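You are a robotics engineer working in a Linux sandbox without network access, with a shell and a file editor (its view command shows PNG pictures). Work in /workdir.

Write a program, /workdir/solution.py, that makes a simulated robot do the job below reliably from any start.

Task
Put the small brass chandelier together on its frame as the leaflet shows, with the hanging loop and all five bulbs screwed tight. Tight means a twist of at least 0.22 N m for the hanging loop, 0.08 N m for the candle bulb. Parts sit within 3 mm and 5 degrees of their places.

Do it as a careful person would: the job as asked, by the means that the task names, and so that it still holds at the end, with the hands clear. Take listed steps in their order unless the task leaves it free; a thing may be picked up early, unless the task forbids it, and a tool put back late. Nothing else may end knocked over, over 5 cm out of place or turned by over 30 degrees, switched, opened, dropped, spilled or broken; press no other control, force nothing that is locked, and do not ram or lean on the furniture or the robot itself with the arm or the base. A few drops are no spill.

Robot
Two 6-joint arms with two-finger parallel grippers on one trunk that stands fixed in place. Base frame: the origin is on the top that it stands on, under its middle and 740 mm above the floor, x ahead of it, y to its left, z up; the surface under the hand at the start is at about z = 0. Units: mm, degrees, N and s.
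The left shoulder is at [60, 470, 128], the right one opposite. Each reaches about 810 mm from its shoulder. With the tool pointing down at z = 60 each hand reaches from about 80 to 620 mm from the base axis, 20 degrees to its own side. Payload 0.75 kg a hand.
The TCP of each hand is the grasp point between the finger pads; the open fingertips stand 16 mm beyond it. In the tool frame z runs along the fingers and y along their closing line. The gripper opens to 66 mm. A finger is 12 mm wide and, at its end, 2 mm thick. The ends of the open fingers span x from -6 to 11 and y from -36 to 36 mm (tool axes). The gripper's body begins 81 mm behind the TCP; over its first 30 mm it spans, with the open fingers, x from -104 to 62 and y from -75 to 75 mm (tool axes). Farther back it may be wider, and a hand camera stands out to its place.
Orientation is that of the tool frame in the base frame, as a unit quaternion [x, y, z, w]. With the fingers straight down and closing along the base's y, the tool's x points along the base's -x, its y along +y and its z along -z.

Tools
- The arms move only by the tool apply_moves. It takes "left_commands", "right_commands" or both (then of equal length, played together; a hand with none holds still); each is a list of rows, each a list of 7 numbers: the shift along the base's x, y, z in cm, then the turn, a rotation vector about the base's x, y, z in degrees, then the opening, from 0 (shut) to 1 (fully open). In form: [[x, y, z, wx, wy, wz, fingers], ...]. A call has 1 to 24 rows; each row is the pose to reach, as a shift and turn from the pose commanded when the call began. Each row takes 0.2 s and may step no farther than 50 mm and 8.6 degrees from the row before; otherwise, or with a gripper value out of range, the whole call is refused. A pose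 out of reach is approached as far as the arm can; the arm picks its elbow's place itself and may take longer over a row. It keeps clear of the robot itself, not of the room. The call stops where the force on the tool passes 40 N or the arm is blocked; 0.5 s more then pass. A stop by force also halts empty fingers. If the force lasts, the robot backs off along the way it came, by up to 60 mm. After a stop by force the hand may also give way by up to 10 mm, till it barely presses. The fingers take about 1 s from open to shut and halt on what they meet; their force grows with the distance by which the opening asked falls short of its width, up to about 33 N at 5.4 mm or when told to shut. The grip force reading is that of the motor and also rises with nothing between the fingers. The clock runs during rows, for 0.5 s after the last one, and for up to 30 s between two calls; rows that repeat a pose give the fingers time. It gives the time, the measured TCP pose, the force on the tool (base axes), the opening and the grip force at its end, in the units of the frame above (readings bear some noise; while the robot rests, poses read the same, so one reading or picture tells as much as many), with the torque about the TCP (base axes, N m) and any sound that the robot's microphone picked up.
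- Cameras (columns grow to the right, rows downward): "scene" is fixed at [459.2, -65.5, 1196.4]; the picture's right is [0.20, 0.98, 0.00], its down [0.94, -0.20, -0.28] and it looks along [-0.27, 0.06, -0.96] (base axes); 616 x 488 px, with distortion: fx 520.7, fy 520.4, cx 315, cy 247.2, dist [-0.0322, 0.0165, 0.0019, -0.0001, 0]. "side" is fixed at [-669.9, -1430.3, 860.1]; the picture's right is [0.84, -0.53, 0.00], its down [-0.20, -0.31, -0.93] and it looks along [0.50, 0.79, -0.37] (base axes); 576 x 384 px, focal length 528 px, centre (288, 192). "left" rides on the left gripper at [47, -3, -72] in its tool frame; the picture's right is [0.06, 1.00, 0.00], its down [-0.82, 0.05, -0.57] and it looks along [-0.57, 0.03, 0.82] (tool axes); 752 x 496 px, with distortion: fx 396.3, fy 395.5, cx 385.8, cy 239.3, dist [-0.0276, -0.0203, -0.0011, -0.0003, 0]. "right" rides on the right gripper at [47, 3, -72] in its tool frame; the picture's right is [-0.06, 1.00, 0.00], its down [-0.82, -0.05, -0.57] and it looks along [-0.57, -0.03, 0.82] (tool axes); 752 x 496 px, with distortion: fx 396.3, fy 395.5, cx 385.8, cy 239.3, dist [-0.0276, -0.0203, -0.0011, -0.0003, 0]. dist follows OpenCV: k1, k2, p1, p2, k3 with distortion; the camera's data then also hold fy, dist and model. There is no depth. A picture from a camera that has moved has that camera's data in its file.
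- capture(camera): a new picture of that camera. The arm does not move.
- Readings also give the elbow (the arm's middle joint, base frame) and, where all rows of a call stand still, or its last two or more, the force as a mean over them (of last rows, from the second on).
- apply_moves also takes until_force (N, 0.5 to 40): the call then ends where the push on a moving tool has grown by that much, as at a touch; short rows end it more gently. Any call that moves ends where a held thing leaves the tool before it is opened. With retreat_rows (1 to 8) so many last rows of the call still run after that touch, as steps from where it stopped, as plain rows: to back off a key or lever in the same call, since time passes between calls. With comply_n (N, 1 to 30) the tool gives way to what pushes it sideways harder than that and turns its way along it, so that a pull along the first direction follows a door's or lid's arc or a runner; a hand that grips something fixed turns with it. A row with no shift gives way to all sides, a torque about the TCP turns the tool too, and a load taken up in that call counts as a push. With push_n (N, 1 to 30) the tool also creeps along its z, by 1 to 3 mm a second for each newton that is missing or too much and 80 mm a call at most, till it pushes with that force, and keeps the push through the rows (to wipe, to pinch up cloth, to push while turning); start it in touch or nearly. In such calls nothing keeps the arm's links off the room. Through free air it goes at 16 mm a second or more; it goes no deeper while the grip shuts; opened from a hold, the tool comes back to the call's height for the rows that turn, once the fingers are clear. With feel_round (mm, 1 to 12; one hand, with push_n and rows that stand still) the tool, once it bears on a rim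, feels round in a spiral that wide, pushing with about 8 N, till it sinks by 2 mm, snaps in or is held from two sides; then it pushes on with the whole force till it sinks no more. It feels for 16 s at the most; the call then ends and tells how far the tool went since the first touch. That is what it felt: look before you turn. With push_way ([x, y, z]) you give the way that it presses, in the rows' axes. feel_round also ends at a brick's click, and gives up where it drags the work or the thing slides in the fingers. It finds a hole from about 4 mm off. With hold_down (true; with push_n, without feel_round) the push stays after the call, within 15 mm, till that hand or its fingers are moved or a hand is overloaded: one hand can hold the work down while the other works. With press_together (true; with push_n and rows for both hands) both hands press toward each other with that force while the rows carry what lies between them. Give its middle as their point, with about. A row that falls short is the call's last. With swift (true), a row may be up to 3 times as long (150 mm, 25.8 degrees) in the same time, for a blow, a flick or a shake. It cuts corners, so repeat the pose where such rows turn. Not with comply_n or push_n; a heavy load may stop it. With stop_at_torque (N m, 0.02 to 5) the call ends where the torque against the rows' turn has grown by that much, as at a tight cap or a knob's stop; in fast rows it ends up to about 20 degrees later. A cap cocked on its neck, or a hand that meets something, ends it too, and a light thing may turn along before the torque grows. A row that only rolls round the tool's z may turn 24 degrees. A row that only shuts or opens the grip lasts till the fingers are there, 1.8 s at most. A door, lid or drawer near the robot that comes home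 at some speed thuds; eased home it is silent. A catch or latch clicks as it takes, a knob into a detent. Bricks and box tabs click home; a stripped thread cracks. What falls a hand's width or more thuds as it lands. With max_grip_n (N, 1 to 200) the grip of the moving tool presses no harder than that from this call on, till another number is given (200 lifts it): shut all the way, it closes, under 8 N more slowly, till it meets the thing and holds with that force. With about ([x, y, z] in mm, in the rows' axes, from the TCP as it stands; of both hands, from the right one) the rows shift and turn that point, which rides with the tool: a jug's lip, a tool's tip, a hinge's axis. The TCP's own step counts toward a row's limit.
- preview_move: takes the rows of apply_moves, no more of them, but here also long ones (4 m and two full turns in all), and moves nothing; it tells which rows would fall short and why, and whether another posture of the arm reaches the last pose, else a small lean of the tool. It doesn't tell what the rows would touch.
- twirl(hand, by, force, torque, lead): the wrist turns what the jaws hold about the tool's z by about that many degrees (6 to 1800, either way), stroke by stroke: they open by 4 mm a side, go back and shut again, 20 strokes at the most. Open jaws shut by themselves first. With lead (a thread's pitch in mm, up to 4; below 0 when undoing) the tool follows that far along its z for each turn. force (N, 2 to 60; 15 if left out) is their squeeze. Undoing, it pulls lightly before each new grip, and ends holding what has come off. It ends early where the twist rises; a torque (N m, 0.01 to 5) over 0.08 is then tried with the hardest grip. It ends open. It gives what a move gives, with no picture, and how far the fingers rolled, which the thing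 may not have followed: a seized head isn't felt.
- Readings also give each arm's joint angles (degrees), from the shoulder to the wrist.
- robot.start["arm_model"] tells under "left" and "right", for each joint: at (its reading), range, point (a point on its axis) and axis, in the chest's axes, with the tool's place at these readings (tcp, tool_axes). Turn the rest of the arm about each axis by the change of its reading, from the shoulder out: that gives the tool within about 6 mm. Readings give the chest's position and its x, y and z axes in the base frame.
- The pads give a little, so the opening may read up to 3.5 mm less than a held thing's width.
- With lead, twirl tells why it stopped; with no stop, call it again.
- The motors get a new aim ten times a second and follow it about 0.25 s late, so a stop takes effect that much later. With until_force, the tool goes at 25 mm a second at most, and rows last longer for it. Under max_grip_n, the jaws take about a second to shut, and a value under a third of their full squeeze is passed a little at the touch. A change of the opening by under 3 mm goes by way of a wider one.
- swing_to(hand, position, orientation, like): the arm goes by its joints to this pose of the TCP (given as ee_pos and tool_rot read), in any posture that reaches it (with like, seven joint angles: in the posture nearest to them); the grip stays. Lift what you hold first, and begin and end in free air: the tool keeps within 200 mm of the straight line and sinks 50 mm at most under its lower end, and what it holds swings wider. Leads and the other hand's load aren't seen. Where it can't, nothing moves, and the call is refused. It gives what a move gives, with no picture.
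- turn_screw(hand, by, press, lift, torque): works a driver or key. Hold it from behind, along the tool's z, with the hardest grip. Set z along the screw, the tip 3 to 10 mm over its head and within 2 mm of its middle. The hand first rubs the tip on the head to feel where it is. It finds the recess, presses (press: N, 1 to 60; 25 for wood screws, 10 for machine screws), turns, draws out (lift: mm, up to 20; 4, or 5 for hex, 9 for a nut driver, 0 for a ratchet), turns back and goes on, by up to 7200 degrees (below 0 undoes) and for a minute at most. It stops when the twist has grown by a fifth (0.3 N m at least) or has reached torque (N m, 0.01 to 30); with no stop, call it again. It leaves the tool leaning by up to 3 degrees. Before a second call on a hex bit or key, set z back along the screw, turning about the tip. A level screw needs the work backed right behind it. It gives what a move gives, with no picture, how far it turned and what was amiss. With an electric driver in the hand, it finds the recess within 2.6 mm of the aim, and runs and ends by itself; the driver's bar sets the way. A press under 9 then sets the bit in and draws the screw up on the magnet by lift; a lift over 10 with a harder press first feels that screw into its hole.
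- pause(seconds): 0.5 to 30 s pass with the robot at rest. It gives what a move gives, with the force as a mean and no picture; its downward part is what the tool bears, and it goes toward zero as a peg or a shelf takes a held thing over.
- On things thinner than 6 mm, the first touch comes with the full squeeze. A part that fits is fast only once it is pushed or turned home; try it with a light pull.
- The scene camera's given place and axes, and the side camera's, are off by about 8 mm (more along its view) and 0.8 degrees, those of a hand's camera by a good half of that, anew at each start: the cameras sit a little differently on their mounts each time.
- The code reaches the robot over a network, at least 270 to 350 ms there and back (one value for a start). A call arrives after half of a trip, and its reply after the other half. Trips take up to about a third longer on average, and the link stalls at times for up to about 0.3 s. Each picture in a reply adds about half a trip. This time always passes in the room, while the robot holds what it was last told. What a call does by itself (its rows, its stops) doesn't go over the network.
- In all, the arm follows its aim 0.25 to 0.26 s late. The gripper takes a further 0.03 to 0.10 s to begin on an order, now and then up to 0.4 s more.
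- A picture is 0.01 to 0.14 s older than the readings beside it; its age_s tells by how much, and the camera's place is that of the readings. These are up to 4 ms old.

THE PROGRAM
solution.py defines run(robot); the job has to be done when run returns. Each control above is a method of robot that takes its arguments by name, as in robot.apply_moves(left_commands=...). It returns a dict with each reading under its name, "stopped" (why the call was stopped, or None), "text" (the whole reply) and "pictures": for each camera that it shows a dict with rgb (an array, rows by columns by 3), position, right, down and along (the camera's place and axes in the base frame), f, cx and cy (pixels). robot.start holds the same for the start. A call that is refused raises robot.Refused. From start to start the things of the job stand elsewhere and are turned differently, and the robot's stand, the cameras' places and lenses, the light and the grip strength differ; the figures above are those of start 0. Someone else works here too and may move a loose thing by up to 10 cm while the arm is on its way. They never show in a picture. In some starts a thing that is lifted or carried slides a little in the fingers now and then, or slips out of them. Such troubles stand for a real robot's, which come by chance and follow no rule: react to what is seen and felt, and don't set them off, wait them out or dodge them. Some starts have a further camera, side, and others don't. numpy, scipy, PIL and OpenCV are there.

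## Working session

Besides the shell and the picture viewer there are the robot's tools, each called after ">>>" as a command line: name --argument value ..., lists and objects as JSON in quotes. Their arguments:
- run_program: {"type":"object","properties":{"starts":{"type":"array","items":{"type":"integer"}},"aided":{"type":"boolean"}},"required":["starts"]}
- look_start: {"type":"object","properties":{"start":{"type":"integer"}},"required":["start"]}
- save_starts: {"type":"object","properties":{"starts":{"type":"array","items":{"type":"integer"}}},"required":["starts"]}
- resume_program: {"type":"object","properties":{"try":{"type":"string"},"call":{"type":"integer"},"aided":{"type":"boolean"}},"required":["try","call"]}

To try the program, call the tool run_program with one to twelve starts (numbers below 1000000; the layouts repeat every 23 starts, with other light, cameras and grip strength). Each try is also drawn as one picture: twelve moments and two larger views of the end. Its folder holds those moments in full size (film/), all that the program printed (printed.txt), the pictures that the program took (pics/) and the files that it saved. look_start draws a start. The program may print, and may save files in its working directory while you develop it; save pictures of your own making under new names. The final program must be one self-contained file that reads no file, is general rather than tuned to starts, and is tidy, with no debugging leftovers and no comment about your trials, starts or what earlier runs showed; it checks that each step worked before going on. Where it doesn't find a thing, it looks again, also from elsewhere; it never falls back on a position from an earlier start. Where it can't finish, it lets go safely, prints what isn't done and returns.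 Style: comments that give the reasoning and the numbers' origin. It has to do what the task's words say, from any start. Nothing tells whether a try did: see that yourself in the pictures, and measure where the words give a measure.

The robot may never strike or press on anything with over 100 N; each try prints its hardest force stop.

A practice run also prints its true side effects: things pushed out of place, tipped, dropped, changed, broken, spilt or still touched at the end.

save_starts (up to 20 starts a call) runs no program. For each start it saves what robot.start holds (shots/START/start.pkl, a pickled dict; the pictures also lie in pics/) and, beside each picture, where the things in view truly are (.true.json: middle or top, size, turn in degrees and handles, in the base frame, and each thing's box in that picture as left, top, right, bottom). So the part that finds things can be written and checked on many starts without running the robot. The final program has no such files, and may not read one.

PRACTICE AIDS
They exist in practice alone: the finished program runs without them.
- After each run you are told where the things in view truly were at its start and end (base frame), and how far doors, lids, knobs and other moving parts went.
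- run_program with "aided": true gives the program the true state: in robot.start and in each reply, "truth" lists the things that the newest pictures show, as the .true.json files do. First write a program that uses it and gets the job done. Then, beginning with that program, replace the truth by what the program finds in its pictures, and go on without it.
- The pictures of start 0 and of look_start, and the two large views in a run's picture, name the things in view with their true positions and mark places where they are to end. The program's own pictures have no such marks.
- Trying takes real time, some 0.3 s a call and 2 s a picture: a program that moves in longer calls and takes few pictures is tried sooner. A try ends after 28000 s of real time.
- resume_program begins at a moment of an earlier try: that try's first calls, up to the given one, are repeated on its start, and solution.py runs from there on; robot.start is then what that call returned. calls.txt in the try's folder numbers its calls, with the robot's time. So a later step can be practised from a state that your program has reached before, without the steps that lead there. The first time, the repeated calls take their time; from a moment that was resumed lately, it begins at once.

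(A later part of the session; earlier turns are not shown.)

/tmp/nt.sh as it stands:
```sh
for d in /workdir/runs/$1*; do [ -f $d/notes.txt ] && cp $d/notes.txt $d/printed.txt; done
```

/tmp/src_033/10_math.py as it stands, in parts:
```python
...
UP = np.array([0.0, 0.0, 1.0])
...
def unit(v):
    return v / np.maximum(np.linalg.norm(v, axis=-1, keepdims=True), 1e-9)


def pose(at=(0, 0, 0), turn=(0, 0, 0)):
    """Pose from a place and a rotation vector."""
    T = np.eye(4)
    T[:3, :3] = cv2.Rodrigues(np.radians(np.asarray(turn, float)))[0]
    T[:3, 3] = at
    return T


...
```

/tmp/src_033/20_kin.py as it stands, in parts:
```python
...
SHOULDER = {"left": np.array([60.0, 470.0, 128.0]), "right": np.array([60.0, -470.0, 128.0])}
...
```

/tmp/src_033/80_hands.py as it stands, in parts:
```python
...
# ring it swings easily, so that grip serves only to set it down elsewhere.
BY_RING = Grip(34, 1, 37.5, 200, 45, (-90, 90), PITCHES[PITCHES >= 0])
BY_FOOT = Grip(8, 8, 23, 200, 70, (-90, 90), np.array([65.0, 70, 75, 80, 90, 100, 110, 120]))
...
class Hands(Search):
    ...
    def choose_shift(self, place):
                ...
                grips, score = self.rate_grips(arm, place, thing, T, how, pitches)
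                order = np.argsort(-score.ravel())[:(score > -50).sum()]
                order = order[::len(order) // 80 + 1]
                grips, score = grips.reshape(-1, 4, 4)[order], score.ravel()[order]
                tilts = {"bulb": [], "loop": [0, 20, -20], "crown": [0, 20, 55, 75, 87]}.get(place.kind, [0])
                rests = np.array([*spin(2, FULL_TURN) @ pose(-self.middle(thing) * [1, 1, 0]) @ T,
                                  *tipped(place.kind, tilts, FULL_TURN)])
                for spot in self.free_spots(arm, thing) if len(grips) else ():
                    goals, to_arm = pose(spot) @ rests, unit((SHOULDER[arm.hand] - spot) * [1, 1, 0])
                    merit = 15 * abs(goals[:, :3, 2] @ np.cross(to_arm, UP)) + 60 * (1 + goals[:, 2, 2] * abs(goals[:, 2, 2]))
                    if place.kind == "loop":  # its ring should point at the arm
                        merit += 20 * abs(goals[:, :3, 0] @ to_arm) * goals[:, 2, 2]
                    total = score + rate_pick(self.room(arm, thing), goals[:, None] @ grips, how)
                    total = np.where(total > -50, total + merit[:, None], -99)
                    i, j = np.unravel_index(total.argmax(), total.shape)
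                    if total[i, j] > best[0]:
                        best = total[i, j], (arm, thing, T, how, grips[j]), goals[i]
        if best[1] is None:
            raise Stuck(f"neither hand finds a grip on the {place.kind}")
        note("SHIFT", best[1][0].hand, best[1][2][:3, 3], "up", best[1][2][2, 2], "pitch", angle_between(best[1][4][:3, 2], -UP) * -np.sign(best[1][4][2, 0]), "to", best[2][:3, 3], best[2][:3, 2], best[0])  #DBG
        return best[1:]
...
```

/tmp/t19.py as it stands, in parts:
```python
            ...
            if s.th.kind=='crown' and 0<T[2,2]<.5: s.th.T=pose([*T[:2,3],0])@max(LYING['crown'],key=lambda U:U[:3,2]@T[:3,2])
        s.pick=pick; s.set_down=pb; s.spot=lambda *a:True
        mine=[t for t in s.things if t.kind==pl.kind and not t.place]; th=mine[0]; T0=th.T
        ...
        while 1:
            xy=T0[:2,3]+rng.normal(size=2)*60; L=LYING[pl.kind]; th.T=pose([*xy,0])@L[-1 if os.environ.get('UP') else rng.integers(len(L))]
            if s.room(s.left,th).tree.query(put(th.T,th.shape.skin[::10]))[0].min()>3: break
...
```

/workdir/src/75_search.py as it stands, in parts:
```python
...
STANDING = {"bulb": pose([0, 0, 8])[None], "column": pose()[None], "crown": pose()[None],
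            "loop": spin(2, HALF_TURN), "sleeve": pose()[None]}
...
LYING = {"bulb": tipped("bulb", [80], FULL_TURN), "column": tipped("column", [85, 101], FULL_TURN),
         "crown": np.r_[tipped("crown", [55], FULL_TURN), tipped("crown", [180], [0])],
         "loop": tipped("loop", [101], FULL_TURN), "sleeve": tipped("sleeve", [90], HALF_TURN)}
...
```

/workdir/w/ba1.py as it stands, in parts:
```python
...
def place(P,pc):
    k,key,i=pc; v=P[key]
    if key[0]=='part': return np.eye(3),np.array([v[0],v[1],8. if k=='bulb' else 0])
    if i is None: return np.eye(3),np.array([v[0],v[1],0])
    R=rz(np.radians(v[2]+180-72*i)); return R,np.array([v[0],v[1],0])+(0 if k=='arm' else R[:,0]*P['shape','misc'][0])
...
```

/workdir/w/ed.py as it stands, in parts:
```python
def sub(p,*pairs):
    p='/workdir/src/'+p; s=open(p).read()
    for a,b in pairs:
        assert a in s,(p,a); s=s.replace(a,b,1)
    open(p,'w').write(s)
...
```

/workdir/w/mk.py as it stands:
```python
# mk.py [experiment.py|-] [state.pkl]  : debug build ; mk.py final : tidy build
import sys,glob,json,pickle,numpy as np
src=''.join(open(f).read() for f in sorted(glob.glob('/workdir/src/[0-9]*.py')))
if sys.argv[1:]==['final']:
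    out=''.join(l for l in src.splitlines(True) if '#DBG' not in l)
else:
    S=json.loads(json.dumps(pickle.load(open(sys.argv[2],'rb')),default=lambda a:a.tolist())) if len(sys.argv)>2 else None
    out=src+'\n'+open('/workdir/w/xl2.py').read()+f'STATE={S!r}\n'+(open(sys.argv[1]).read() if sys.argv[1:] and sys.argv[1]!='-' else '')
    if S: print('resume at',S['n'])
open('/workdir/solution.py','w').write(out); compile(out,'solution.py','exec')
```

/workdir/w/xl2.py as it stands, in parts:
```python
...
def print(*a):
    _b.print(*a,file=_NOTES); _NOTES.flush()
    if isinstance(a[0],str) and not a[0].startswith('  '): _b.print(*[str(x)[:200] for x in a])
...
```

```bash
cd /workdir; export OMP_NUM_THREADS=1; python3 - <<'E'
import sys; sys.path.insert(0,'w')
from ed import sub
sub('80_hands.py',("""                    goals, to_arm = pose(spot) @ rests, unit((SHOULDER[arm.hand] - spot) * [1, 1, 0])
                    merit = 15 * abs(goals[:, :3, 2] @ np.cross(to_arm, UP)) + 60 * (1 + goals[:, 2, 2] * abs(goals[:, 2, 2]))
                    if place.kind == "loop":  # its ring should point at the arm
                        merit += 20 * abs(goals[:, :3, 0] @ to_arm) * goals[:, 2, 2]
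""","""                    goals, across = pose(spot) @ rests, unit(np.cross(SHOULDER[arm.hand] - spot, UP))
                    upright = goals[:, 2, 2]
                    merit = 60 * (1 + upright * abs(upright)) + 15 * abs(goals[:, :3, 2] @ across)
                    if place.kind == "loop":  # the wrist reaches its ring best if that stands across, too
                        merit += 20 * abs(goals[:, :3, 0] @ across) * upright
"""))
s=open('/tmp/t19.py').read()
s=s.replace("L=LYING[pl.kind];","L=(STANDING if os.environ.get('ST') else LYING)[pl.kind];")
s=s.replace("        s.pick=pick;","        s.pick=pick;")
open('/tmp/t19.py','w').write(s)
E
(V=0 ST=1 SEED=2 timeout 550 python3 /tmp/t19.py 40 2 > /tmp/o1.txt &  V=0 SEED=3 timeout 550 python3 /tmp/t19.py 25 2 > /tmp/o2.txt; wait); paste /tmp/o1.txt /tmp/o2.txt | cut -c1-150
```

```text
19 loop [323. 438.]    ok 0 0	18 loop [181. 671.]    !!!! neither hand finds a grip on the loop
10 loop [471. 537.]    ok 0 0	8 loop [234. 408.]    ok 2 3
22 loop [323. 447.]    ok 0 0	13 loop [338. 415.]    ok 0 0
4 loop [387. 453.]    ok 0 0	6 loop [383. 398.]    ok 0 0
17 loop [205. 458.]    ok 1 4	21 loop [279. 563.]    ok 0 0
5 loop [264. 405.]    ok 0 0	17 loop [238. 491.]    ok 0 0
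8 loop [201. 475.]    ok 1 1	8 loop [198. 407.]    ok 1 1
13 loop [421. 463.]    ok 0 0	21 loop [282. 452.]    ok 0 0
22 loop [324. 553.]    ok 0 0	6 loop [212. 366.]    !!!! neither hand finds a grip on the loop
13 loop [451. 446.]    ok 0 0	5 loop [204. 376.]    ok 1 1
15 loop [292. 433.]    ok 0 0	22 loop [274. 514.]    ok 0 0
9 loop [256. 509.]    ok 0 0	13 loop [413. 505.]    ok 0 0
19 loop [329. 478.]    ok 0 0	8 loop [290. 412.]    ok 0 0
14 loop [265. 384.]    ok 0 0	12 loop [350. 190.]    ok 1 1
15 loop [307. 406.]    ok 0 0	4 loop [357. 374.]    ok 0 0
4 loop [216. 540.]    ok 1 5	17 loop [322. 302.]    ok 0 0
16 loop [243. 444.]    ok 0 0	18 loop [253. 435.]    ok 0 0
19 loop [359. 523.]    ok 0 0	8 loop [339. 424.]    ok 0 0
13 loop [417. 421.]    ok 0 0	1 loop [325. 382.]    ok 0 0
4 loop [367. 460.]    ok 0 0	4 loop [349. 434.]    ok 0 0
13 loop [291. 432.]    ok 0 0	1 loop [232. 419.]    ok 0 0
19 loop [290. 371.]    ok 0 0	13 loop [365. 419.]    ok 0 0
11 loop [402. 422.]    ok 0 0	12 loop [371. 265.]    ok 0 0
21 loop [246. 402.]    ok 1 11	11 loop [330. 491.]    ok 0 0
14 loop [306. 374.]    ok 0 0	12 loop [349. 321.]    ok 1 1
5 loop [337. 462.]    ok 0 0	
0 loop [296. 273.]    ok 1 2	
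18 loop [227. 426.]    ok 0 0	
0 loop [259. 325.]    ok 0 0	
22 loop [227. 516.]    ok 1 7	
1 loop [289. 287.]    ok 1 14	
12 loop [339. 314.]    ok 0 0	
4 loop [287. 423.]    ok 0 0	
14 loop [295. 473.]    ok 0 0	
22 loop [316. 577.]    ok 0 0	
12 loop [309. 452.]    ok 0 0	
4 loop [386. 415.]    ok 1 9	
20 loop [277. 441.]    ok 0 0	
14 loop [308. 439.]    ok 0 0	
18 loop [281. 432.]    ok 0 0	
```

```bash
cd /workdir; sed -i 's/^BY_RING = Grip(34, 1, 37.5,/BY_RING = Grip(34, 1, 36,/' src/80_hands.py; grep -n "^BY_RING" src/80_hands.py; python3 w/mk.py; python3 -c "print([(n,n%23) for n in (111,3015,7001,7004,7007,7016,7019,7022)])"; awk '/GRIP column/{p=1} /DONE column/{p=0} p' runs/034_start5039/printed.txt | cut -c1-160 | head -14
```

```text
19:BY_RING = Grip(34, 1, 36, 200, 45, (-90, 90), PITCHES[PITCHES >= 0])
[(111, 19), (3015, 2), (7001, 9), (7004, 12), (7007, 15), (7016, 1), (7019, 4), (7022, 7)]
62 GRIP column left [424.3 217.3  -0.2] up 1.0 pitch 45.0 depth 6.0 score 42.87 
65  spot [ 5.4 -2.6 -1.2 -0.1  0.2  0. ] 189 0.2 [k0] est-truth [-38.1 -53.3  -1.5] tilt 0
column: the column is not where it was
77 found column [472.3 263.7  40.7] up 1.0 score 0.6 441 0.96 
77 GRIP column left [472.3 263.7  -0.1] up 1.0 pitch 45.0 depth 6.0 score 42.87 
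80  spot [ 0.9  0.3  0.  -0.1  0.  -0. ] 204 0.95 [k1] est-truth [ 5.2 -3.9 -0.2] tilt 0
82  spot [ 0.2  0.2 -0.2 -0.1  0.1 -0. ] 239 0.84 [k2] est-truth [ 5.5 -3.7 -0.4] tilt 0
85  shut 44.6 [-0.3 -1.  -2.1  0.   0.2  0.2] 
87  held [ 1.6 -0.1  1.9  0.2 -0. ] 185 0.67 est tilt 1.39 [k3] est-truth [ 4.7 -5.  -0.9] tilt 1
90  held [ 1.3 -0.5 -0.5 -0.2  0. ] 185 0.85 est tilt 1.08 [k4] est-truth [ 3.1 -3.3 -1.1] tilt 1
90  local [ 0.1  0.1  0.  -0.1  0.  -0. ] 160 0.94 [k5]
91    over [ 0.1 -1.2 -1.5] tilt [ 0.4 -1.1] F [ 1.7 -5.8  0.4] w 44.6 
92    down [ 0.5 -0.8 -9.2] tilt [ 0.  -0.3] F [ 0.5 -5.3 -0.3] w 44.6 
93    home [   0.5    0.6 -113.7] tilt [-0.3  0.5] F [ 0.6 -3.9  1.5] w 44.4 
```

>>> run_program --starts '[111,3015,7001,7004,7007,7016,7019,7022]' --aided true

```text
start 111: the program ran to its end; ended at 1746 s after 736 calls; force stops 0; side effects: none; picture: runs/036_start111/film.png
truly, at the start (base frame, mm): brass column middle [375.0, 201.0, 41.0], turned -126.0 degrees; brass crown middle [425.0, 351.0, 12.0], turned -54.0 degrees; candle sleeve middle [123.0, 243.0, 12.0], turned 110.0 degrees; candle sleeve middle [43.0, 252.0, 29.0], turned -93.0 degrees; candle sleeve middle [186.0, 295.0, 29.0], turned -109.0 degrees; candle sleeve middle [145.0, 347.0, 29.0], turned -89.0 degrees; candle sleeve middle [179.0, 173.0, 29.0], turned -85.0 degrees; hanging loop middle [354.0, 464.0, 27.0], turned -61.0 degrees; candle bulb middle [214.0, -256.0, 52.0], turned -58.0 degrees; candle bulb middle [249.0, -312.0, 52.0], turned -58.0 degrees; candle bulb middle [283.0, -368.0, 52.0], turned -58.0 degrees; candle bulb middle [288.0, -249.0, 52.0], turned -58.0 degrees; candle bulb middle [322.0, -306.0, 52.0], turned -58.0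 degrees; bulb holder middle [277.0, -295.0, 11.0], turned -58.0 degrees; leaflet middle [552.0, -263.0, 133.0], turned -89.0 degrees
truly, at the end (base frame, mm): 
bulb 2: the right hand can't bring the bulb to its place
The chandelier is put together.
cpu 321 calls 736

start 3015: the program ran to its end; ended at 1707 s after 722 calls; force stops 0; side effects: none; picture: runs/036_start3015/film.png
truly, at the start (base frame, mm): brass column middle [420.0, 221.0, 41.0], turned -114.0 degrees; brass crown middle [333.0, 336.0, 12.0], turned -95.0 degrees; candle sleeve middle [124.0, 280.0, 29.0], turned -120.0 degrees; candle sleeve middle [110.0, 231.0, 29.0], turned -100.0 degrees; candle sleeve middle [186.0, 273.0, 29.0], turned -109.0 degrees; candle sleeve middle [324.0, 270.0, 29.0], turned -86.0 degrees; candle sleeve middle [255.0, 297.0, 29.0], turned -129.0 degrees; hanging loop middle [187.0, 468.0, 27.0], turned -93.0 degrees; candle bulb middle [74.0, -140.0, 52.0], turned -80.0 degrees; candle bulb middle [86.0, -205.0, 52.0], turned -80.0 degrees; candle bulb middle [97.0, -270.0, 52.0], turned -80.0 degrees; candle bulb middle [145.0, -161.0, 52.0], turned -80.0 degrees; candle bulb middle [156.0, -226.0, 52.0], turned -80.0 degrees; leaflet middle [526.0, -257.0, 133.0], turned -96.0 degrees
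truly, at the end (base frame, mm): brass column middle [300.0, 10.0, 127.0], turned 20.0 degrees; brass crown middle [300.0, 9.0, 180.0], turned -142.0 degrees; candle sleeve middle [420.0, 97.0, 123.0], turned 51.0 degrees; candle sleeve middle [254.0, 151.0, 123.0], turned 52.0 degrees; candle sleeve middle [254.0, -130.0, 123.0], turned -21.0 degrees; candle sleeve middle [152.0, 9.0, 123.0], turned -56.0 degrees; candle sleeve middle [420.0, -77.0, 123.0], turned -108.0 degrees; hanging loop middle [300.0, 10.0, 219.0], turned -72.0 degrees; candle bulb middle [420.0, 97.0, 182.0], turned -13.0 degrees; candle bulb middle [254.0, -131.0, 182.0], turned 153.0 degrees; candle bulb middle [152.0, 10.0, 182.0], turned -155.0 degrees; candle bulb middle [254.0, 151.0, 182.0], turned -62.0 degrees; candle bulb middle [420.0, -77.0, 182.0], turned -179.0 degrees; bulb holder middle [117.0, -200.0, 11.0], turned -80.0 degrees; leaflet middle [526.0, -257.0, 133.0], turned -96.0 degrees; tall side middle [270.0, 724.0, 51.0], turned 0.0 degrees
hanging loop: the loop had to be set down elsewhere first
The chandelier is put together.
cpu 267 calls 722

start 7001: the program ran to its end; ended at 425 s after 147 calls; force stops 0; side effects: none; picture: runs/036_start7001/film.png
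truly, at the start (base frame, mm): brass column middle [260.0, 141.0, 41.0], turned -56.0 degrees; brass crown middle [473.0, 241.0, 12.0], turned -74.0 degrees; candle sleeve middle [213.0, 428.0, 29.0], turned -86.0 degrees; candle sleeve middle [132.0, 328.0, 29.0], turned -95.0 degrees; candle sleeve middle [167.0, 205.0, 29.0], turned -111.0 degrees; candle sleeve middle [215.0, 321.0, 29.0], turned -102.0 degrees; candle sleeve middle [207.0, 269.0, 29.0], turned -107.0 degrees; hanging loop middle [266.0, 457.0, 27.0], turned -84.0 degrees; candle bulb middle [313.0, -173.0, 52.0], turned -121.0 degrees; candle bulb middle [279.0, -229.0, 52.0], turned -121.0 degrees; candle bulb middle [245.0, -285.0, 52.0], turned -121.0 degrees; candle bulb middle [352.0, -235.0, 52.0], turned -121.0 degrees; candle bulb middle [318.0, -291.0, 52.0], turned -121.0 degrees; bulb holder middle [307.0, -246.0, 11.0], turned -121.0 degrees; leaflet middle [563.0, -288.0, 133.0], turned -89.0 degrees
truly, at the end (base frame, mm): brass column middle [350.0, 10.0, 127.0], turned -102.0 degrees; brass crown middle [350.0, 10.0, 180.0], turned -85.0 degrees; candle sleeve middle [188.0, 413.0, 29.0], turned -103.0 degrees; candle sleeve middle [132.0, 328.0, 29.0], turned -95.0 degrees; candle sleeve middle [167.0, 205.0, 29.0], turned -111.0 degrees; candle sleeve middle [215.0, 321.0, 29.0], turned -102.0 degrees; candle sleeve middle [207.0, 269.0, 29.0], turned -107.0 degrees; hanging loop middle [204.0, 446.0, 8.0], turned 30.0 degrees; candle bulb middle [313.0, -173.0, 52.0], turned -121.0 degrees; candle bulb middle [279.0, -229.0, 52.0], turned -121.0 degrees; candle bulb middle [245.0, -285.0, 52.0], turned -121.0 degrees; candle bulb middle [352.0, -235.0, 52.0], turned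 -121.0 degrees; candle bulb middle [318.0, -291.0, 52.0], turned -121.0 degrees; bulb holder middle [307.0, -246.0, 11.0], turned -121.0 degrees; leaflet middle [563.0, -288.0, 133.0], turned -89.0 degrees; tall side middle [320.0, 724.0, 51.0], turned 0.0 degrees
hanging loop: the loop is not where it was
hanging loop: the left arm was stopped: stopped in row 1 (left hand): the held thing left the tool; the commanded pose is now the measured one
Stopped: neither hand finds a grip on the loop. Not done: hanging loop, sleeve 1, sleeve 2, sleeve 3, sleeve 4, sleeve 5, bulb 1, bulb 2, bulb 3, bulb 4, bulb 5
cpu 351 calls 147

start 7004: the program ran to its end; ended at 1750 s after 744 calls; force stops 0; side effects: none; picture: runs/036_start7004/film.png
truly, at the start (base frame, mm): brass column middle [355.0, 242.0, 41.0], turned -99.0 degrees; brass crown middle [470.0, 293.0, 12.0], turned -80.0 degrees; candle sleeve middle [184.0, 363.0, 29.0], turned 120.0 degrees; candle sleeve middle [132.0, 306.0, 29.0], turned -104.0 degrees; candle sleeve middle [240.0, 322.0, 29.0], turned -117.0 degrees; candle sleeve middle [189.0, 293.0, 29.0], turned -119.0 degrees; candle sleeve middle [285.0, 224.0, 29.0], turned -58.0 degrees; hanging loop middle [336.0, 340.0, 27.0], turned -76.0 degrees; candle bulb middle [299.0, -314.0, 52.0], turned -52.0 degrees; candle bulb middle [340.0, -366.0, 52.0], turned -52.0 degrees; candle bulb middle [381.0, -418.0, 52.0], turned -52.0 degrees; candle bulb middle [371.0, -300.0, 52.0], turned -52.0 degrees; candle bulb middle [412.0, -351.0, 52.0], turned -52.0 degrees; bulb holder middle [366.0, -346.0, 11.0], turned -52.0 degrees; leaflet middle [594.0, -196.0, 133.0], turned -91.0 degrees
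truly, at the end (base frame, mm): brass column middle [350.0, 10.0, 127.0], turned -42.0 degrees; brass crown middle [351.0, 10.0, 180.0], turned -120.0 degrees; candle sleeve middle [304.0, 150.0, 123.0], turned -161.0 degrees; candle sleeve middle [202.0, 10.0, 123.0], turned 39.0 degrees; candle sleeve middle [304.0, -130.0, 123.0], turned -33.0 degrees; candle sleeve middle [470.0, 97.0, 123.0], turned 13.0 degrees; candle sleeve middle [470.0, -77.0, 123.0], turned -11.0 degrees; hanging loop middle [350.0, 10.0, 219.0], turned -29.0 degrees; candle bulb middle [470.0, 97.0, 182.0], turned 82.0 degrees; candle bulb middle [304.0, -131.0, 182.0], turned 103.0 degrees; candle bulb middle [304.0, 151.0, 182.0], turned -12.0 degrees; candle bulb middle [202.0, 10.0, 182.0], turned 135.0 degrees; candle bulb middle [470.0, -77.0, 182.0], turned -68.0 degrees; bulb holder middle [365.0, -346.0, 11.0], turned -52.0 degrees; tall side middle [320.0, 724.0, 51.0], turned 0.0 degrees
The chandelier is put together.
cpu 253 calls 744

start 7007: the program ran to its end; ended at 556 s after 148 calls; force stops 0; side effects: none; picture: runs/036_start7007/film.png
truly, at the start (base frame, mm): brass column middle [253.0, 203.0, 41.0], turned -89.0 degrees; brass crown middle [362.0, 287.0, 12.0], turned -102.0 degrees; candle sleeve middle [38.0, 347.0, 29.0], turned -53.0 degrees; candle sleeve middle [77.0, 209.0, 29.0], turned -119.0 degrees; candle sleeve middle [306.0, 134.0, 29.0], turned -66.0 degrees; candle sleeve middle [246.0, 362.0, 29.0], turned -89.0 degrees; candle sleeve middle [294.0, 306.0, 29.0], turned -107.0 degrees; hanging loop middle [249.0, 420.0, 27.0], turned -76.0 degrees; candle bulb middle [65.0, -173.0, 52.0], turned -64.0 degrees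; candle bulb middle [94.0, -232.0, 52.0], turned -64.0 degrees; candle bulb middle [124.0, -291.0, 52.0], turned -64.0 degrees; candle bulb middle [139.0, -173.0, 52.0], turned -64.0 degrees; candle bulb middle [168.0, -232.0, 52.0], turned -64.0 degrees; leaflet middle [457.0, -236.0, 133.0], turned -77.0 degrees
truly, at the end (base frame, mm): brass column middle [253.0, 203.0, 41.0], turned -89.0 degrees; brass crown middle [362.0, 287.0, 12.0], turned -102.0 degrees; candle sleeve middle [38.0, 347.0, 29.0], turned -53.0 degrees; candle sleeve middle [77.0, 209.0, 29.0], turned -119.0 degrees; candle sleeve middle [306.0, 134.0, 29.0], turned -66.0 degrees; candle sleeve middle [246.0, 362.0, 29.0], turned -89.0 degrees; candle sleeve middle [294.0, 306.0, 29.0], turned -107.0 degrees; hanging loop middle [249.0, 420.0, 27.0], turned -76.0 degrees; candle bulb middle [65.0, -173.0, 52.0], turned -64.0 degrees; candle bulb middle [94.0, -232.0, 52.0], turned -64.0 degrees; candle bulb middle [124.0, -291.0, 52.0], turned -64.0 degrees; candle bulb middle [139.0, -173.0, 52.0], turned -64.0 degrees; candle bulb middle [168.0, -232.0, 52.0], turned -64.0 degrees; leaflet middle [475.0, -246.0, 133.0], turned -102.0 degrees; bulb holder middle [124.0, -217.0, 11.0], turned -64.0 degrees; tall side middle [270.0, 724.0, 51.0], turned 0.0 degrees
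Stopped: the leaflet is not found. Not done: column, crown, hanging loop, sleeve 1, sleeve 2, sleeve 3, sleeve 4, sleeve 5, bulb 1, bulb 2, bulb 3, bulb 4, bulb 5
cpu 316 calls 148

start 7016: the program ran to its end; ended at 1833 s after 751 calls; force stops 0; side effects: none; picture: runs/036_start7016/film.png
truly, at the start (base frame, mm): brass column middle [258.0, 202.0, 41.0], turned -100.0 degrees; brass crown middle [455.0, 323.0, 12.0], turned -89.0 degrees; candle sleeve middle [127.0, 283.0, 29.0], turned -127.0 degrees; candle sleeve middle [142.0, 363.0, 29.0], turned -91.0 degrees; candle sleeve middle [115.0, 170.0, 29.0], turned -114.0 degrees; candle sleeve middle [357.0, 235.0, 29.0], turned -121.0 degrees; candle sleeve middle [352.0, 323.0, 29.0], turned -104.0 degrees; hanging loop middle [280.0, 337.0, 27.0], turned -90.0 degrees; candle bulb middle [313.0, -115.0, 52.0], turned -86.0 degrees; candle bulb middle [317.0, -181.0, 52.0], turned -86.0 degrees; candle bulb middle [322.0, -247.0, 52.0], turned -86.0 degrees; candle bulb middle [381.0, -143.0, 52.0], turned -86.0 degrees; candle bulb middle [385.0, -209.0, 52.0], turned -86.0 degrees; leaflet middle [541.0, -263.0, 133.0], turned -92.0 degrees; bulb holder middle [350.0, -179.0, 11.0], turned -86.0 degrees
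truly, at the end (base frame, mm): brass column middle [300.0, 10.0, 127.0], turned -139.0 degrees; brass crown middle [300.0, 11.0, 180.0], turned -139.0 degrees; candle sleeve middle [152.0, 9.0, 123.0], turned -90.0 degrees; candle sleeve middle [254.0, 150.0, 123.0], turned -10.0 degrees; candle sleeve middle [420.0, -77.0, 123.0], turned -106.0 degrees; candle sleeve middle [420.0, 97.0, 123.0], turned -17.0 degrees; candle sleeve middle [254.0, -130.0, 123.0], turned -36.0 degrees; hanging loop middle [300.0, 10.0, 219.0], turned -12.0 degrees; candle bulb middle [152.0, 10.0, 182.0], turned -176.0 degrees; candle bulb middle [420.0, -77.0, 182.0], turned -115.0 degrees; candle bulb middle [420.0, 97.0, 182.0], turned -87.0 degrees; candle bulb middle [254.0, -131.0, 182.0], turned -37.0 degrees; candle bulb middle [254.0, 151.0, 182.0], turned -76.0 degrees; bulb holder middle [350.0, -179.0, 11.0], turned -86.0 degrees; leaflet middle [541.0, -263.0, 133.0], turned -92.0 degrees; tall side middle [270.0, 724.0, 51.0], turned 0.0 degrees
column: the column is not where it was
The chandelier is put together.
cpu 310 calls 751

start 7019: the program ran to its end; ended at 2030 s after 865 calls; force stops 0; side effects: none; picture: runs/036_start7019/film.png
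truly, at the start (base frame, mm): brass column middle [395.0, 188.0, 41.0], turned -65.0 degrees; brass crown middle [333.0, 353.0, 12.0], turned -106.0 degrees; candle sleeve middle [201.0, 436.0, 29.0], turned -111.0 degrees; candle sleeve middle [57.0, 282.0, 29.0], turned -71.0 degrees; candle sleeve middle [205.0, 167.0, 29.0], turned -111.0 degrees; candle sleeve middle [229.0, 338.0, 29.0], turned -82.0 degrees; candle sleeve middle [316.0, 216.0, 29.0], turned -78.0 degrees; hanging loop middle [328.0, 471.0, 27.0], turned -129.0 degrees; candle bulb middle [230.0, -206.0, 52.0], turned -97.0 degrees; candle bulb middle [222.0, -271.0, 52.0], turned -97.0 degrees; candle bulb middle [214.0, -337.0, 52.0], turned -97.0 degrees; candle bulb middle [291.0, -247.0, 52.0], turned -97.0 degrees; candle bulb middle [284.0, -312.0, 52.0], turned -97.0 degrees; bulb holder middle [255.0, -275.0, 11.0], turned -97.0 degrees; leaflet middle [525.0, -285.0, 133.0], turned -97.0 degrees
truly, at the end (base frame, mm): brass column middle [300.0, 10.0, 127.0], turned 68.0 degrees; brass crown middle [300.0, 10.0, 180.0], turned 100.0 degrees; candle sleeve middle [254.0, 150.0, 123.0], turned -48.0 degrees; candle sleeve middle [152.0, 10.0, 123.0], turned -20.0 degrees; candle sleeve middle [420.0, -76.0, 123.0], turned 167.0 degrees; candle sleeve middle [255.0, -131.0, 123.0], turned 6.0 degrees; candle sleeve middle [420.0, 97.0, 123.0], turned -9.0 degrees; hanging loop middle [300.0, 10.0, 219.0], turned 100.0 degrees; candle bulb middle [254.0, -131.0, 182.0], turned -160.0 degrees; candle bulb middle [420.0, -77.0, 182.0], turned 40.0 degrees; candle bulb middle [152.0, 10.0, 182.0], turned 68.0 degrees; candle bulb middle [254.0, 151.0, 182.0], turned -100.0 degrees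; candle bulb middle [420.0, 97.0, 182.0], turned -121.0 degrees; bulb holder middle [254.0, -277.0, 11.0], turned -97.0 degrees; leaflet middle [525.0, -285.0, 133.0], turned -97.0 degrees; tall side middle [270.0, 724.0, 51.0], turned 0.0 degrees
crown: the crown does not sit in the fingers as it should
crown: the crown does not go on
crown: the crown is not where it was
crown: the crown does not sit in the fingers as it should
The chandelier is put together.
cpu 314 calls 865

start 7022: the program ran to its end; ended at 1809 s after 747 calls; force stops 0; side effects: none; picture: runs/036_start7022/film.png
truly, at the start (base frame, mm): brass column middle [239.0, 231.0, 41.0], turned -96.0 degrees; brass crown middle [324.0, 252.0, 12.0], turned -70.0 degrees; candle sleeve middle [57.0, 260.0, 29.0], turned -63.0 degrees; candle sleeve middle [285.0, 398.0, 29.0], turned -62.0 degrees; candle sleeve middle [175.0, 207.0, 29.0], turned -106.0 degrees; candle sleeve middle [233.0, 368.0, 29.0], turned -73.0 degrees; candle sleeve middle [158.0, 296.0, 29.0], turned -54.0 degrees; hanging loop middle [433.0, 312.0, 27.0], turned -72.0 degrees; candle bulb middle [186.0, -165.0, 52.0], turned -94.0 degrees; candle bulb middle [182.0, -231.0, 52.0], turned -94.0 degrees; candle bulb middle [178.0, -296.0, 52.0], turned -94.0 degrees; candle bulb middle [250.0, -202.0, 52.0], turned -94.0 degrees; candle bulb middle [246.0, -268.0, 52.0], turned -94.0 degrees; leaflet middle [436.0, -280.0, 133.0], turned -78.0 degrees; bulb holder middle [215.0, -233.0, 11.0], turned -94.0 degrees
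truly, at the end (base frame, mm): brass column middle [299.0, 10.0, 127.0], turned -87.0 degrees; brass crown middle [299.0, 10.0, 180.0], turned -107.0 degrees; candle sleeve middle [254.0, -131.0, 123.0], turned 54.0 degrees; candle sleeve middle [152.0, 10.0, 123.0], turned -76.0 degrees; candle sleeve middle [419.0, -77.0, 123.0], turned 163.0 degrees; candle sleeve middle [254.0, 150.0, 123.0], turned 49.0 degrees; candle sleeve middle [420.0, 96.0, 123.0], turned 43.0 degrees; hanging loop middle [300.0, 10.0, 219.0], turned -5.0 degrees; candle bulb middle [420.0, 97.0, 182.0], turned 15.0 degrees; candle bulb middle [254.0, 151.0, 182.0], turned 28.0 degrees; candle bulb middle [152.0, 10.0, 182.0], turned 169.0 degrees; candle bulb middle [420.0, -77.0, 182.0], turned -122.0 degrees; candle bulb middle [254.0, -131.0, 182.0], turned 136.0 degrees; leaflet middle [460.0, -290.0, 133.0], turned -103.0 degrees; bulb holder middle [215.0, -233.0, 11.0], turned -94.0 degrees; tall side middle [270.0, 724.0, 51.0], turned 0.0 degrees
The chandelier is put together.
cpu 265 calls 747
```

```bash
cd /workdir; sh /tmp/nt.sh 036; echo == 7001; awk '/GRIP hanging/{p=1} p' runs/036_start7001/printed.txt | cut -c1-170; echo == 7007; grep -v found runs/036_start7007/printed.txt | cut -c1-170; echo == 7019;  awk '/GRIP crown/{p=1} /DONE crown/{p=0} p' runs/036_start7019/printed.txt | cut -c1-150; echo == 111; grep -B8 -A12 "can't bring" runs/036_start111/printed.txt | cut -c1-150
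```

```text
== 7001
101 GRIP hanging loop left [264.3 460.5  -0.2] up 1.0 pitch 35.0 depth -10.0 score 39.02 
104  spot [ 0.2  0.2 -0.7 -0.   0.   1.4] 112 0.9 [k12] est-truth [-1.4  3.7 -1.6] tilt 0
106  spot [ 0.1  0.3  0.5 -0.3 -0.3  0.2] 206 0.82 [k13] est-truth [-1.5  4.1 -1.1] tilt 0
111  shut 5.7 [ 0.6  1.4  0.9  0.  -0.   0.1] 
hanging loop: the loop is not where it was
  STOP 113 stopped in row 1 (left hand): the held thing left the tool; the commanded pose is now the measured one
hanging loop: the left arm was stopped: stopped in row 1 (left hand): the held thing left the tool; the commanded pose is now the measured one
147 gone sleeve [211.3 430.9  -0. ] 173 0.24 
147 found sleeve [186.8 415.9  28.7] up 1.0 score 0.44 142 0.85 
147   not sleeve [193.  451.   28.7] up 1.0 score 0.36 121 0.47 
147 found loop [202.7 448.2   7.5] up -0.2 score 0.48 195 0.89 
Stopped: neither hand finds a grip on the loop. Not done: hanging loop, sleeve 1, sleeve 2, sleeve 3, sleeve 4, sleeve 5, bulb 1, bulb 2, bulb 3, bulb 4, bulb 5
cpu 351 calls 147
== 7007
3 overview [292.6  12.6   0. ] [-0.  -0.   0.4] 313 0.84 
30 frame [296.1   7.6   0. ] [1, 1, 1, 1, 1, 1, 1, 1, 1, 1] 
30 leaflet 0.3 [ 450.3 -239.9] -77.51 835 0.88 
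60   not sleeve [ 36.7 346.2  28.7] up 1.0 score 0.21 92 0.95 
60 holder [ 119.1 -218.6   -0.5] 660 0.98 
60   not sleeve [ 180.2 -277.9   11.3] up -0.0 score 0.27 118 0.59 
60   not sleeve [ 153.5 -177.3   11.1] up 0.0 score 0.07 92 0.58 
60   not sleeve [ 109.5 -133.7   11.3] up -0.02 score 0.18 153 0.55 
91 leaflet off [0. 0. 0. 0. 0. 0.] -39.02 
91 leaflet way 100 [ 22.1  -7.4   0.    0.   -0.  -25. ] 41.03 10.17 
91 leaflet grip right [185.  -51.   79.9] [-0.9 -0.2 -0.3] [ 0.3 -0.5 -0.8] 12.3 
96  shut 2.5 [ 0.1  0.7  0.8  0.1 -0.5 -0.2] 
98  dragged 2.5 [-0.4 -2.1  0.7 -0.4 -0.2 -0.2] [ 2.6 -1.3 -3. ] [26.  3.  9.] 
116 leaflet 0.17 [ 469.3 -250.3] -102.34 608 0.58 
132 leaflet 0.23 [ 469.2 -249.8] -102.38 1192 0.5 
cpu 316 calls 148
== 7019
82 GRIP crown left [329.9 353.   -0. ] up 1.0 pitch 35.0 depth 6.0 score 35.54 
85  spot [ 0.2  0.8  0.1 -0.5 -0.2 -0. ] 120 0.97 [k6] est-truth [-3.   0.9 -0.3] tilt 0
87  spot [ 0.1  0.3 -0.3  0.4  0.1  0. ] 181 0.89 [k7] est-truth [-2.9  1.1 -0.6] tilt 0
89  shut 49.6 [-1.5 -0.5 -1.3 -0.3 -0.1  0.7] 
91  held [ 1.1 -2.6  0.9 -0.1 -0. ] 148 0.91 est tilt 0.1 [k8] est-truth [-2.   1.1 -0.2] tilt 0
93  held [-0.   0.1 -0.  -0.1 -0. ] 147 0.89 est tilt 0.41 [k9] est-truth [-2.1  0.5 -0.1] tilt 0
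93  local [ 0.1  0.1  0.1 -0.  -0.   0.1] 279 0.93 [k10]
95    over [ 0.2 -0.1  7. ] tilt [-0.1 -0.5] F [ 0.9 -0.8 -0.1] w 49.6 
96    down [-0.7 -2.6 -1.6] tilt [-0.3  0.6] F [ 2.3 -2.5  4. ] w 49.3 
  STOP 97 stopped in row 2 (left hand): it sank and bears again, or is held from two sides; the commanded pose is now the measured one
  TEXT 97 the left tool went since the first touch: [0.9, 2.4, -8.5]
98    felt [ -0.8  -0.3 -10.5] tilt [0.  0.5] F [ 1.5 -0.6  2.5] w 48.8 
99    home [ -0.3  -1.4 -14.8] tilt [-0.1  2.6] F [-3.2  8.4 19.1] w 48.2 
101    lifted [ 1.  0. 21.] tilt [ 0.  -0.1] F [-3.   4.4 -2.2] w 47.9 
102  held [-8.6 -1.9 -0.6  0.7  4.3] 150 0.5 est tilt 4.24 [k11] est-truth [-9.2 -6.7 -4.6] tilt 17
104  held [-1.7  0.2  0.8 -0.   0. ] 149 0.44 est tilt 0.67 [k12] est-truth [-9.7 -8.  -4.4] tilt 13
crown: the crown does not sit in the fingers as it should
110  set down [ 1.2  0.1 -2.3 -0.4 -0.4  0.1] [-1.  -0.1  3.6] 47.9 
113 GRIP crown left [330.2 354.1  -0.2] up 1.0 pitch 35.0 depth 6.0 score 35.34 
116  spot [-4.3  3.   0.1  0.4 -0.5  0. ] 124 1.0 [k13] est-truth [-2.3  0.  -0.5] tilt 0
118  spot [-0.3 -0.1 -0.  -0.3  0.4  0. ] 181 0.88 [k14] est-truth [-2.5 -0.1 -0.5] tilt 0
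121  shut 49.7 [ 0.3  0.6 -0.2  0.3 -0.1 -0.5] 
123  held [-2.3 -1.2  0.8 -0.   0. ] 151 0.88 est tilt 0.24 [k15] est-truth [-2.7 -0.7 -0.2] tilt 0
125  held [0.1 0.  0.1 0.  0.1] 150 0.93 est tilt 0.29 [k16] est-truth [-2.4  0.8 -0.6] tilt 0
125  local [ 0.   0.1  0.  -0.  -0.   0. ] 250 0.94 [k17]
131    over [ 0.2  0.6 11.3] tilt [-0.3  0.2] F [-1.2  1.6 -0.4] w 49.7 
132    down [ 0.5 -3.2 -0.9] tilt [-0.1  1. ] F [-0.4  0.8  5.9] w 49.3 
  STOP 133 stopped in row 2 (left hand): it sank and bears again, or is held from two sides; the commanded pose is now the measured one
  TEXT 133 the left tool went since the first touch: [-4.2, -5.9, -11.3]
134    felt [ -4.2  -9.  -12.1] tilt [0.7 0.8] F [ 0.8 -1.3  1.2] w 48.2 
135    home [ -3.9  -9.3 -12.5] tilt [-1.4  3.6] F [ 2.3 -9.1 15.2] w 48.2 
137    lifted [-0.3  0.2 22.4] tilt [-0.  -0.5] F [-2.8  3.9 -2.5] w 48.2 
138  held [ -7.8  -0.8  -7.2   0.6 -12.3] 147 0.52 est tilt 12.18 [k18] est-truth [ -9.3 -10.    3.4] tilt 51
140  held [ 0.3 -0.4 -0.4  0.  -0. ] 148 0.53 est tilt 0.66 [k19] est-truth [-10.1  -9.8   1.2] tilt 63
140  local [ 0.   0.1 -0.  -0.  -0.   0. ] 453 0.89 [k20]
147    over [ 8.8  4.9 10.1] tilt [-0.3 -0. ] F [-0.1 -0.4  0.7] w 48.2 
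149    lifted [ 0.6  1.  21.9] tilt [-0.2 -0.2] F [-3.3  4.5 -3.3] w 48.2 
150  held [ 0.  -0.2  0.3  0.  -0. ] 147 0.5 est tilt 0.09 [k21] est-truth [-10.2  -9.3   1.1] tilt 62
150  local [ 0.1  0.2  0.2  0.  -0.   0. ] 456 0.88 [k22]
154    over [-0.6 -0.4  8.3] tilt [0.1 0.1] F [ 2.7 -6.4  2.6] w 48.0 
155    down [-2.3 -1.5  6.8] tilt [-1.2  1.8] F [ 1.4 -5.1 10.8] w 48.3 
  TEXT 156 the left tool went since the first touch: [7.6, -3.9, -4.4]
156    felt [ 5.6 -5.5  2. ] tilt [-1.7  0.9] F [-0.5 -0.4  7.7] w 47.9 
158    lifted [-13.6  -6.2  10.6] tilt [ 0.9 -1.2] F [-1.9  1.9 -1.5] w 47.9 
159  held [-2.3  1.4  3.   1.  13. ] 154 0.47 est tilt 13.61 [k23] est-truth [ -9.4 -11.1  -4.2] tilt 46
crown: the crown does not go on
  STOP 168 stopped in row 8 (left hand): the force on the tool changed by as much as was asked; the commanded pose now lies on the row's line, as far 
169  set down [ 1.   0.1  3.7  0.6 -0.3 -0.9] [ 0.7 -0.2  2.8] 47.9 
172 GRIP crown left [325.5 356.9  -0.1] up 1.0 pitch 35.0 depth 6.0 score 35.43 
176  spot [-7.4 -5.1  2.4  0.1 -0.2 -0. ] 119 0.19 [k24] est-truth [12.1  8.8  1.9] tilt 0
crown: the crown is not where it was
188 found crown [303.4 343.2  11.4] up 1.0 score 0.71 303 0.99 
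188 GRIP crown left [303.4 343.3  -0.2] up 1.0 pitch 35.0 depth 6.0 score 35.34 
191  spot [-0.2  0.3  0.3 -0.6  0.1 -0. ] 126 0.99 [k25] est-truth [-2.7  0.6 -0.3] tilt 0
193  spot [ 0.3  0.3 -0.2  0.5 -0.2  0. ] 180 0.9 [k26] est-truth [-2.4  0.8 -0.6] tilt 0
197  shut 49.2 [ 1.8 -0.1 -0.4  0.1 -0.4 -0. ] 
199  held [2.  0.7 0.7 0.  0. ] 150 0.89 est tilt 0.18 [k27] est-truth [-2.8  0.6 -1.2] tilt 0
201  held [ 0.1  0.1 -0.1 -0.  -0. ] 151 0.93 est tilt 0.5 [k28] est-truth [-2.5  0.1 -0.7] tilt 1
201  local [-0.   0.  -0.  -0.   0.   0.1] 283 0.94 [k29]
206    over [-0.4  0.4  5.7] tilt [ 0.1 -0.1] F [ 1.5 -2.5 -0.8] w 49.2 
207    down [-0.8 -1.9 -0.7] tilt [-0.1  1.1] F [ 2.7 -3.3  5.5] w 48.9 
  STOP 208 stopped in row 2 (left hand): it sank and bears again, or is held from two sides; the commanded pose is now the measured one
  TEXT 208 the left tool went since the first touch: [-0.6, 0.2, -10.0]
209    felt [ -1.6  -1.8 -10.5] tilt [-0.3  1.3] F [0.4 0.8 2.8] w 48.7 
210    home [ -2.   -2.7 -12.9] tilt [-0.3  2.6] F [-2.5  6.  19.6] w 48.6 
212    lifted [ 0.7 -0.7 23.3] tilt [-0.1  0.1] F [-3.5  3.6 -3.4] w 48.7 
213  held [-8.3 -0.2 -0.8 -0.1  5.7] 154 0.62 est tilt 5.53 [k30] est-truth [-8.7 -7.3 -3.2] tilt 24
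215  held [ 0.2  0.2 -0.2  0.   0. ] 151 0.52 est tilt 0.82 [k31] est-truth [-8.5 -7.3 -1.8] tilt 19
215  local [ 0.  -0.1  0.1  0.  -0.   0. ] 294 0.93 [k32]
218    over [-0.3 -0.6  8.8] tilt [0.1 0.2] F [ 0.3 -0.8 -0.6] w 48.7 
219    down [-0.8  0.   1.4] tilt [-0.4  1.2] F [ 3.5 -2.5  9.2] w 48.7 
  STOP 220 stopped in row 2 (left hand): it sank and bears again, or is held from two sides; the commanded pose is now the measured one
  TEXT 220 the left tool went since the first touch: [16.6, 12.7, -15.1]
221    felt [ 15.8  12.7 -13.6] tilt [-0.3  0.9] F [ 0.8 -0.2  0.6] w 48.7 
222    home [ 17.1  10.1 -38.7] tilt [-0.3 -0.4] F [3.9 4.9 2.3] w 47.7 
224    lifted [-0.9 -0.3 18.9] tilt [ 0.  -0.5] F [-0.4  0.4 -2.9] w 47.7 
225  held [  8.3  -0.4   6.9   0.2 -11.7] 155 0.41 est tilt 11.55 [k33] est-truth [-2.1  0.2 -6.2] tilt 37
crown: the crown does not sit in the fingers as it should
  STOP 231 stopped in row 7 (left hand): the force on the tool changed by as much as was asked; the commanded pose now lies on the row's line, as far 
232  set down [ 1.5 -1.   4.8 -0.3  0.   0.4] [ 2.9 -0.6  1.3] 47.7 
235 GRIP crown left [303.6 343.8  -0.2] up 1.0 pitch 30.0 depth 6.0 score 34.54 
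239  spot [-1.5 -7.9 -1.1  0.1 -0.5  0. ] 113 0.58 [k34] est-truth [-2.   1.9 -1.7] tilt 0
241  spot [-0.1 -2.4  1.4  0.1  0.2  0. ] 189 0.94 [k35] est-truth [-2.  -0.6 -0.4] tilt 0
244  shut 49.3 [ 0.5 -0.6 -0.3 -0.1 -0.1  0.1] 
246  held [-0.1 -1.8  0.7 -0.1 -0. ] 147 0.93 est tilt 0.65 [k36] est-truth [-2.3 -1.1 -0.2] tilt 0
249  held [-0.1 -0.1  0.2  0.  -0.1] 150 0.89 est tilt 0.2 [k37] est-truth [-2.7  0.3 -0.1] tilt 0
249  local [-0.  -0.2  0.  -0.  -0.   0. ] 259 0.93 [k38]
250    over [-0.4 -0.1  3.5] tilt [ 0.1 -0.5] F [ 2.4 -5.   1.4] w 49.2 
251    down [-0. -2. -0.] tilt [-0.5  1. ] F [ 2.7 -2.7  6. ] w 49.0 
  STOP 252 stopped in row 2 (left hand): it sank and bears again, or is held from two sides; the commanded pose is now the measured one
  TEXT 252 the left tool went since the first touch: [0.9, 4.0, -35.4]
253    felt [  0.6   1.6 -35.3] tilt [-0.5  2.2] F [ 1.  -0.4  1.8] w 48.6 
254    home [  0.6   2.2 -35.3] tilt [-0.1  0.3] F [-3.7  8.5  1.9] w 48.6 
258  spot [ 0.5  0.6  0.1 -0.2  0.2  0. ] 114 0.91 [k39] est-truth [-2.5  0.6 -0.3] tilt 0
== 111
425  spot [ 1.1  0.1  0.5  0.1 -0.1  0. ] 83 0.98 [k60]
425 DONE bulb 1 [   1.1    0.1    0.5    0.1    0.2 -176.9] 
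425 GRIP bulb 2 right [ 325.9 -301.7    8. ] up 1.0 pitch 45.0 depth 6.0 score 37.81 
430  spot [ 0.4 -0.3 -0.2  0.2 -0.1 -0. ] 102 0.99 [k61]
432  spot [-0.2 -0.1 -0.2 -0.   0.1 -0. ] 162 0.85 [k62]
434  shut 32.5 [-0.1 -0.3 -1.   0.2 -0.1  0.1] 
436  held [ 0.5  0.2  0.4 -0.1 -0. ] 151 0.81 est tilt 0.62 [k63]
438  held [ 2.2 -0.2 10.7  1.7 -7.7] 154 0.61 est tilt 7.89 [k64]
bulb 2: the right hand can't bring the bulb to its place
  STOP 444 stopped in row 8 (right hand): the force on the tool changed by as much as was asked; the commanded pose now lies on the row's line, as far
445  set down [ 1.1 -0.2  1.1  0.3  0.2 -0.5] [-1.3 -0.1 -0.1] 32.4 
448 GRIP bulb 2 right [ 287.4 -364.9    8. ] up 1.0 pitch 45.0 depth 6.0 score 37.81 
451  spot [-0.2 -0.9  0.1  0.2  0.1 -0. ] 112 0.99 [k65]
453  spot [ 0.1  0.8 -0.1  0.  -0.1 -0. ] 169 0.79 [k66]
459  shut 32.8 [-0.6 -0.2  0.7 -0.1 -0.2 -0.1] 
461  held [ 0.1  0.5  0.9  0.1 -0. ] 156 0.81 est tilt 0.29 [k67]
463  held [ 0.5  0.1  0.   0.  -0. ] 154 0.88 est tilt 0.28 [k68]
463  local [0. 0. 0. 0. 0. 0.] 0 0.0 [k69]
465    over [0.1 0.2 3.7] tilt [ 0.1 -0.3] F [1.  2.8 1.1] w 33.0 
466    down [-0.5 -0.2 -7. ] tilt [ 0.3 -0.2] F [1.7 1.2 4.6] w 33.0 
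468    turned [ 0.8 -0.9 -7.6] tilt [-0.9  0.5] F [-0.7 -7.8  2.4] w 32.9 
```

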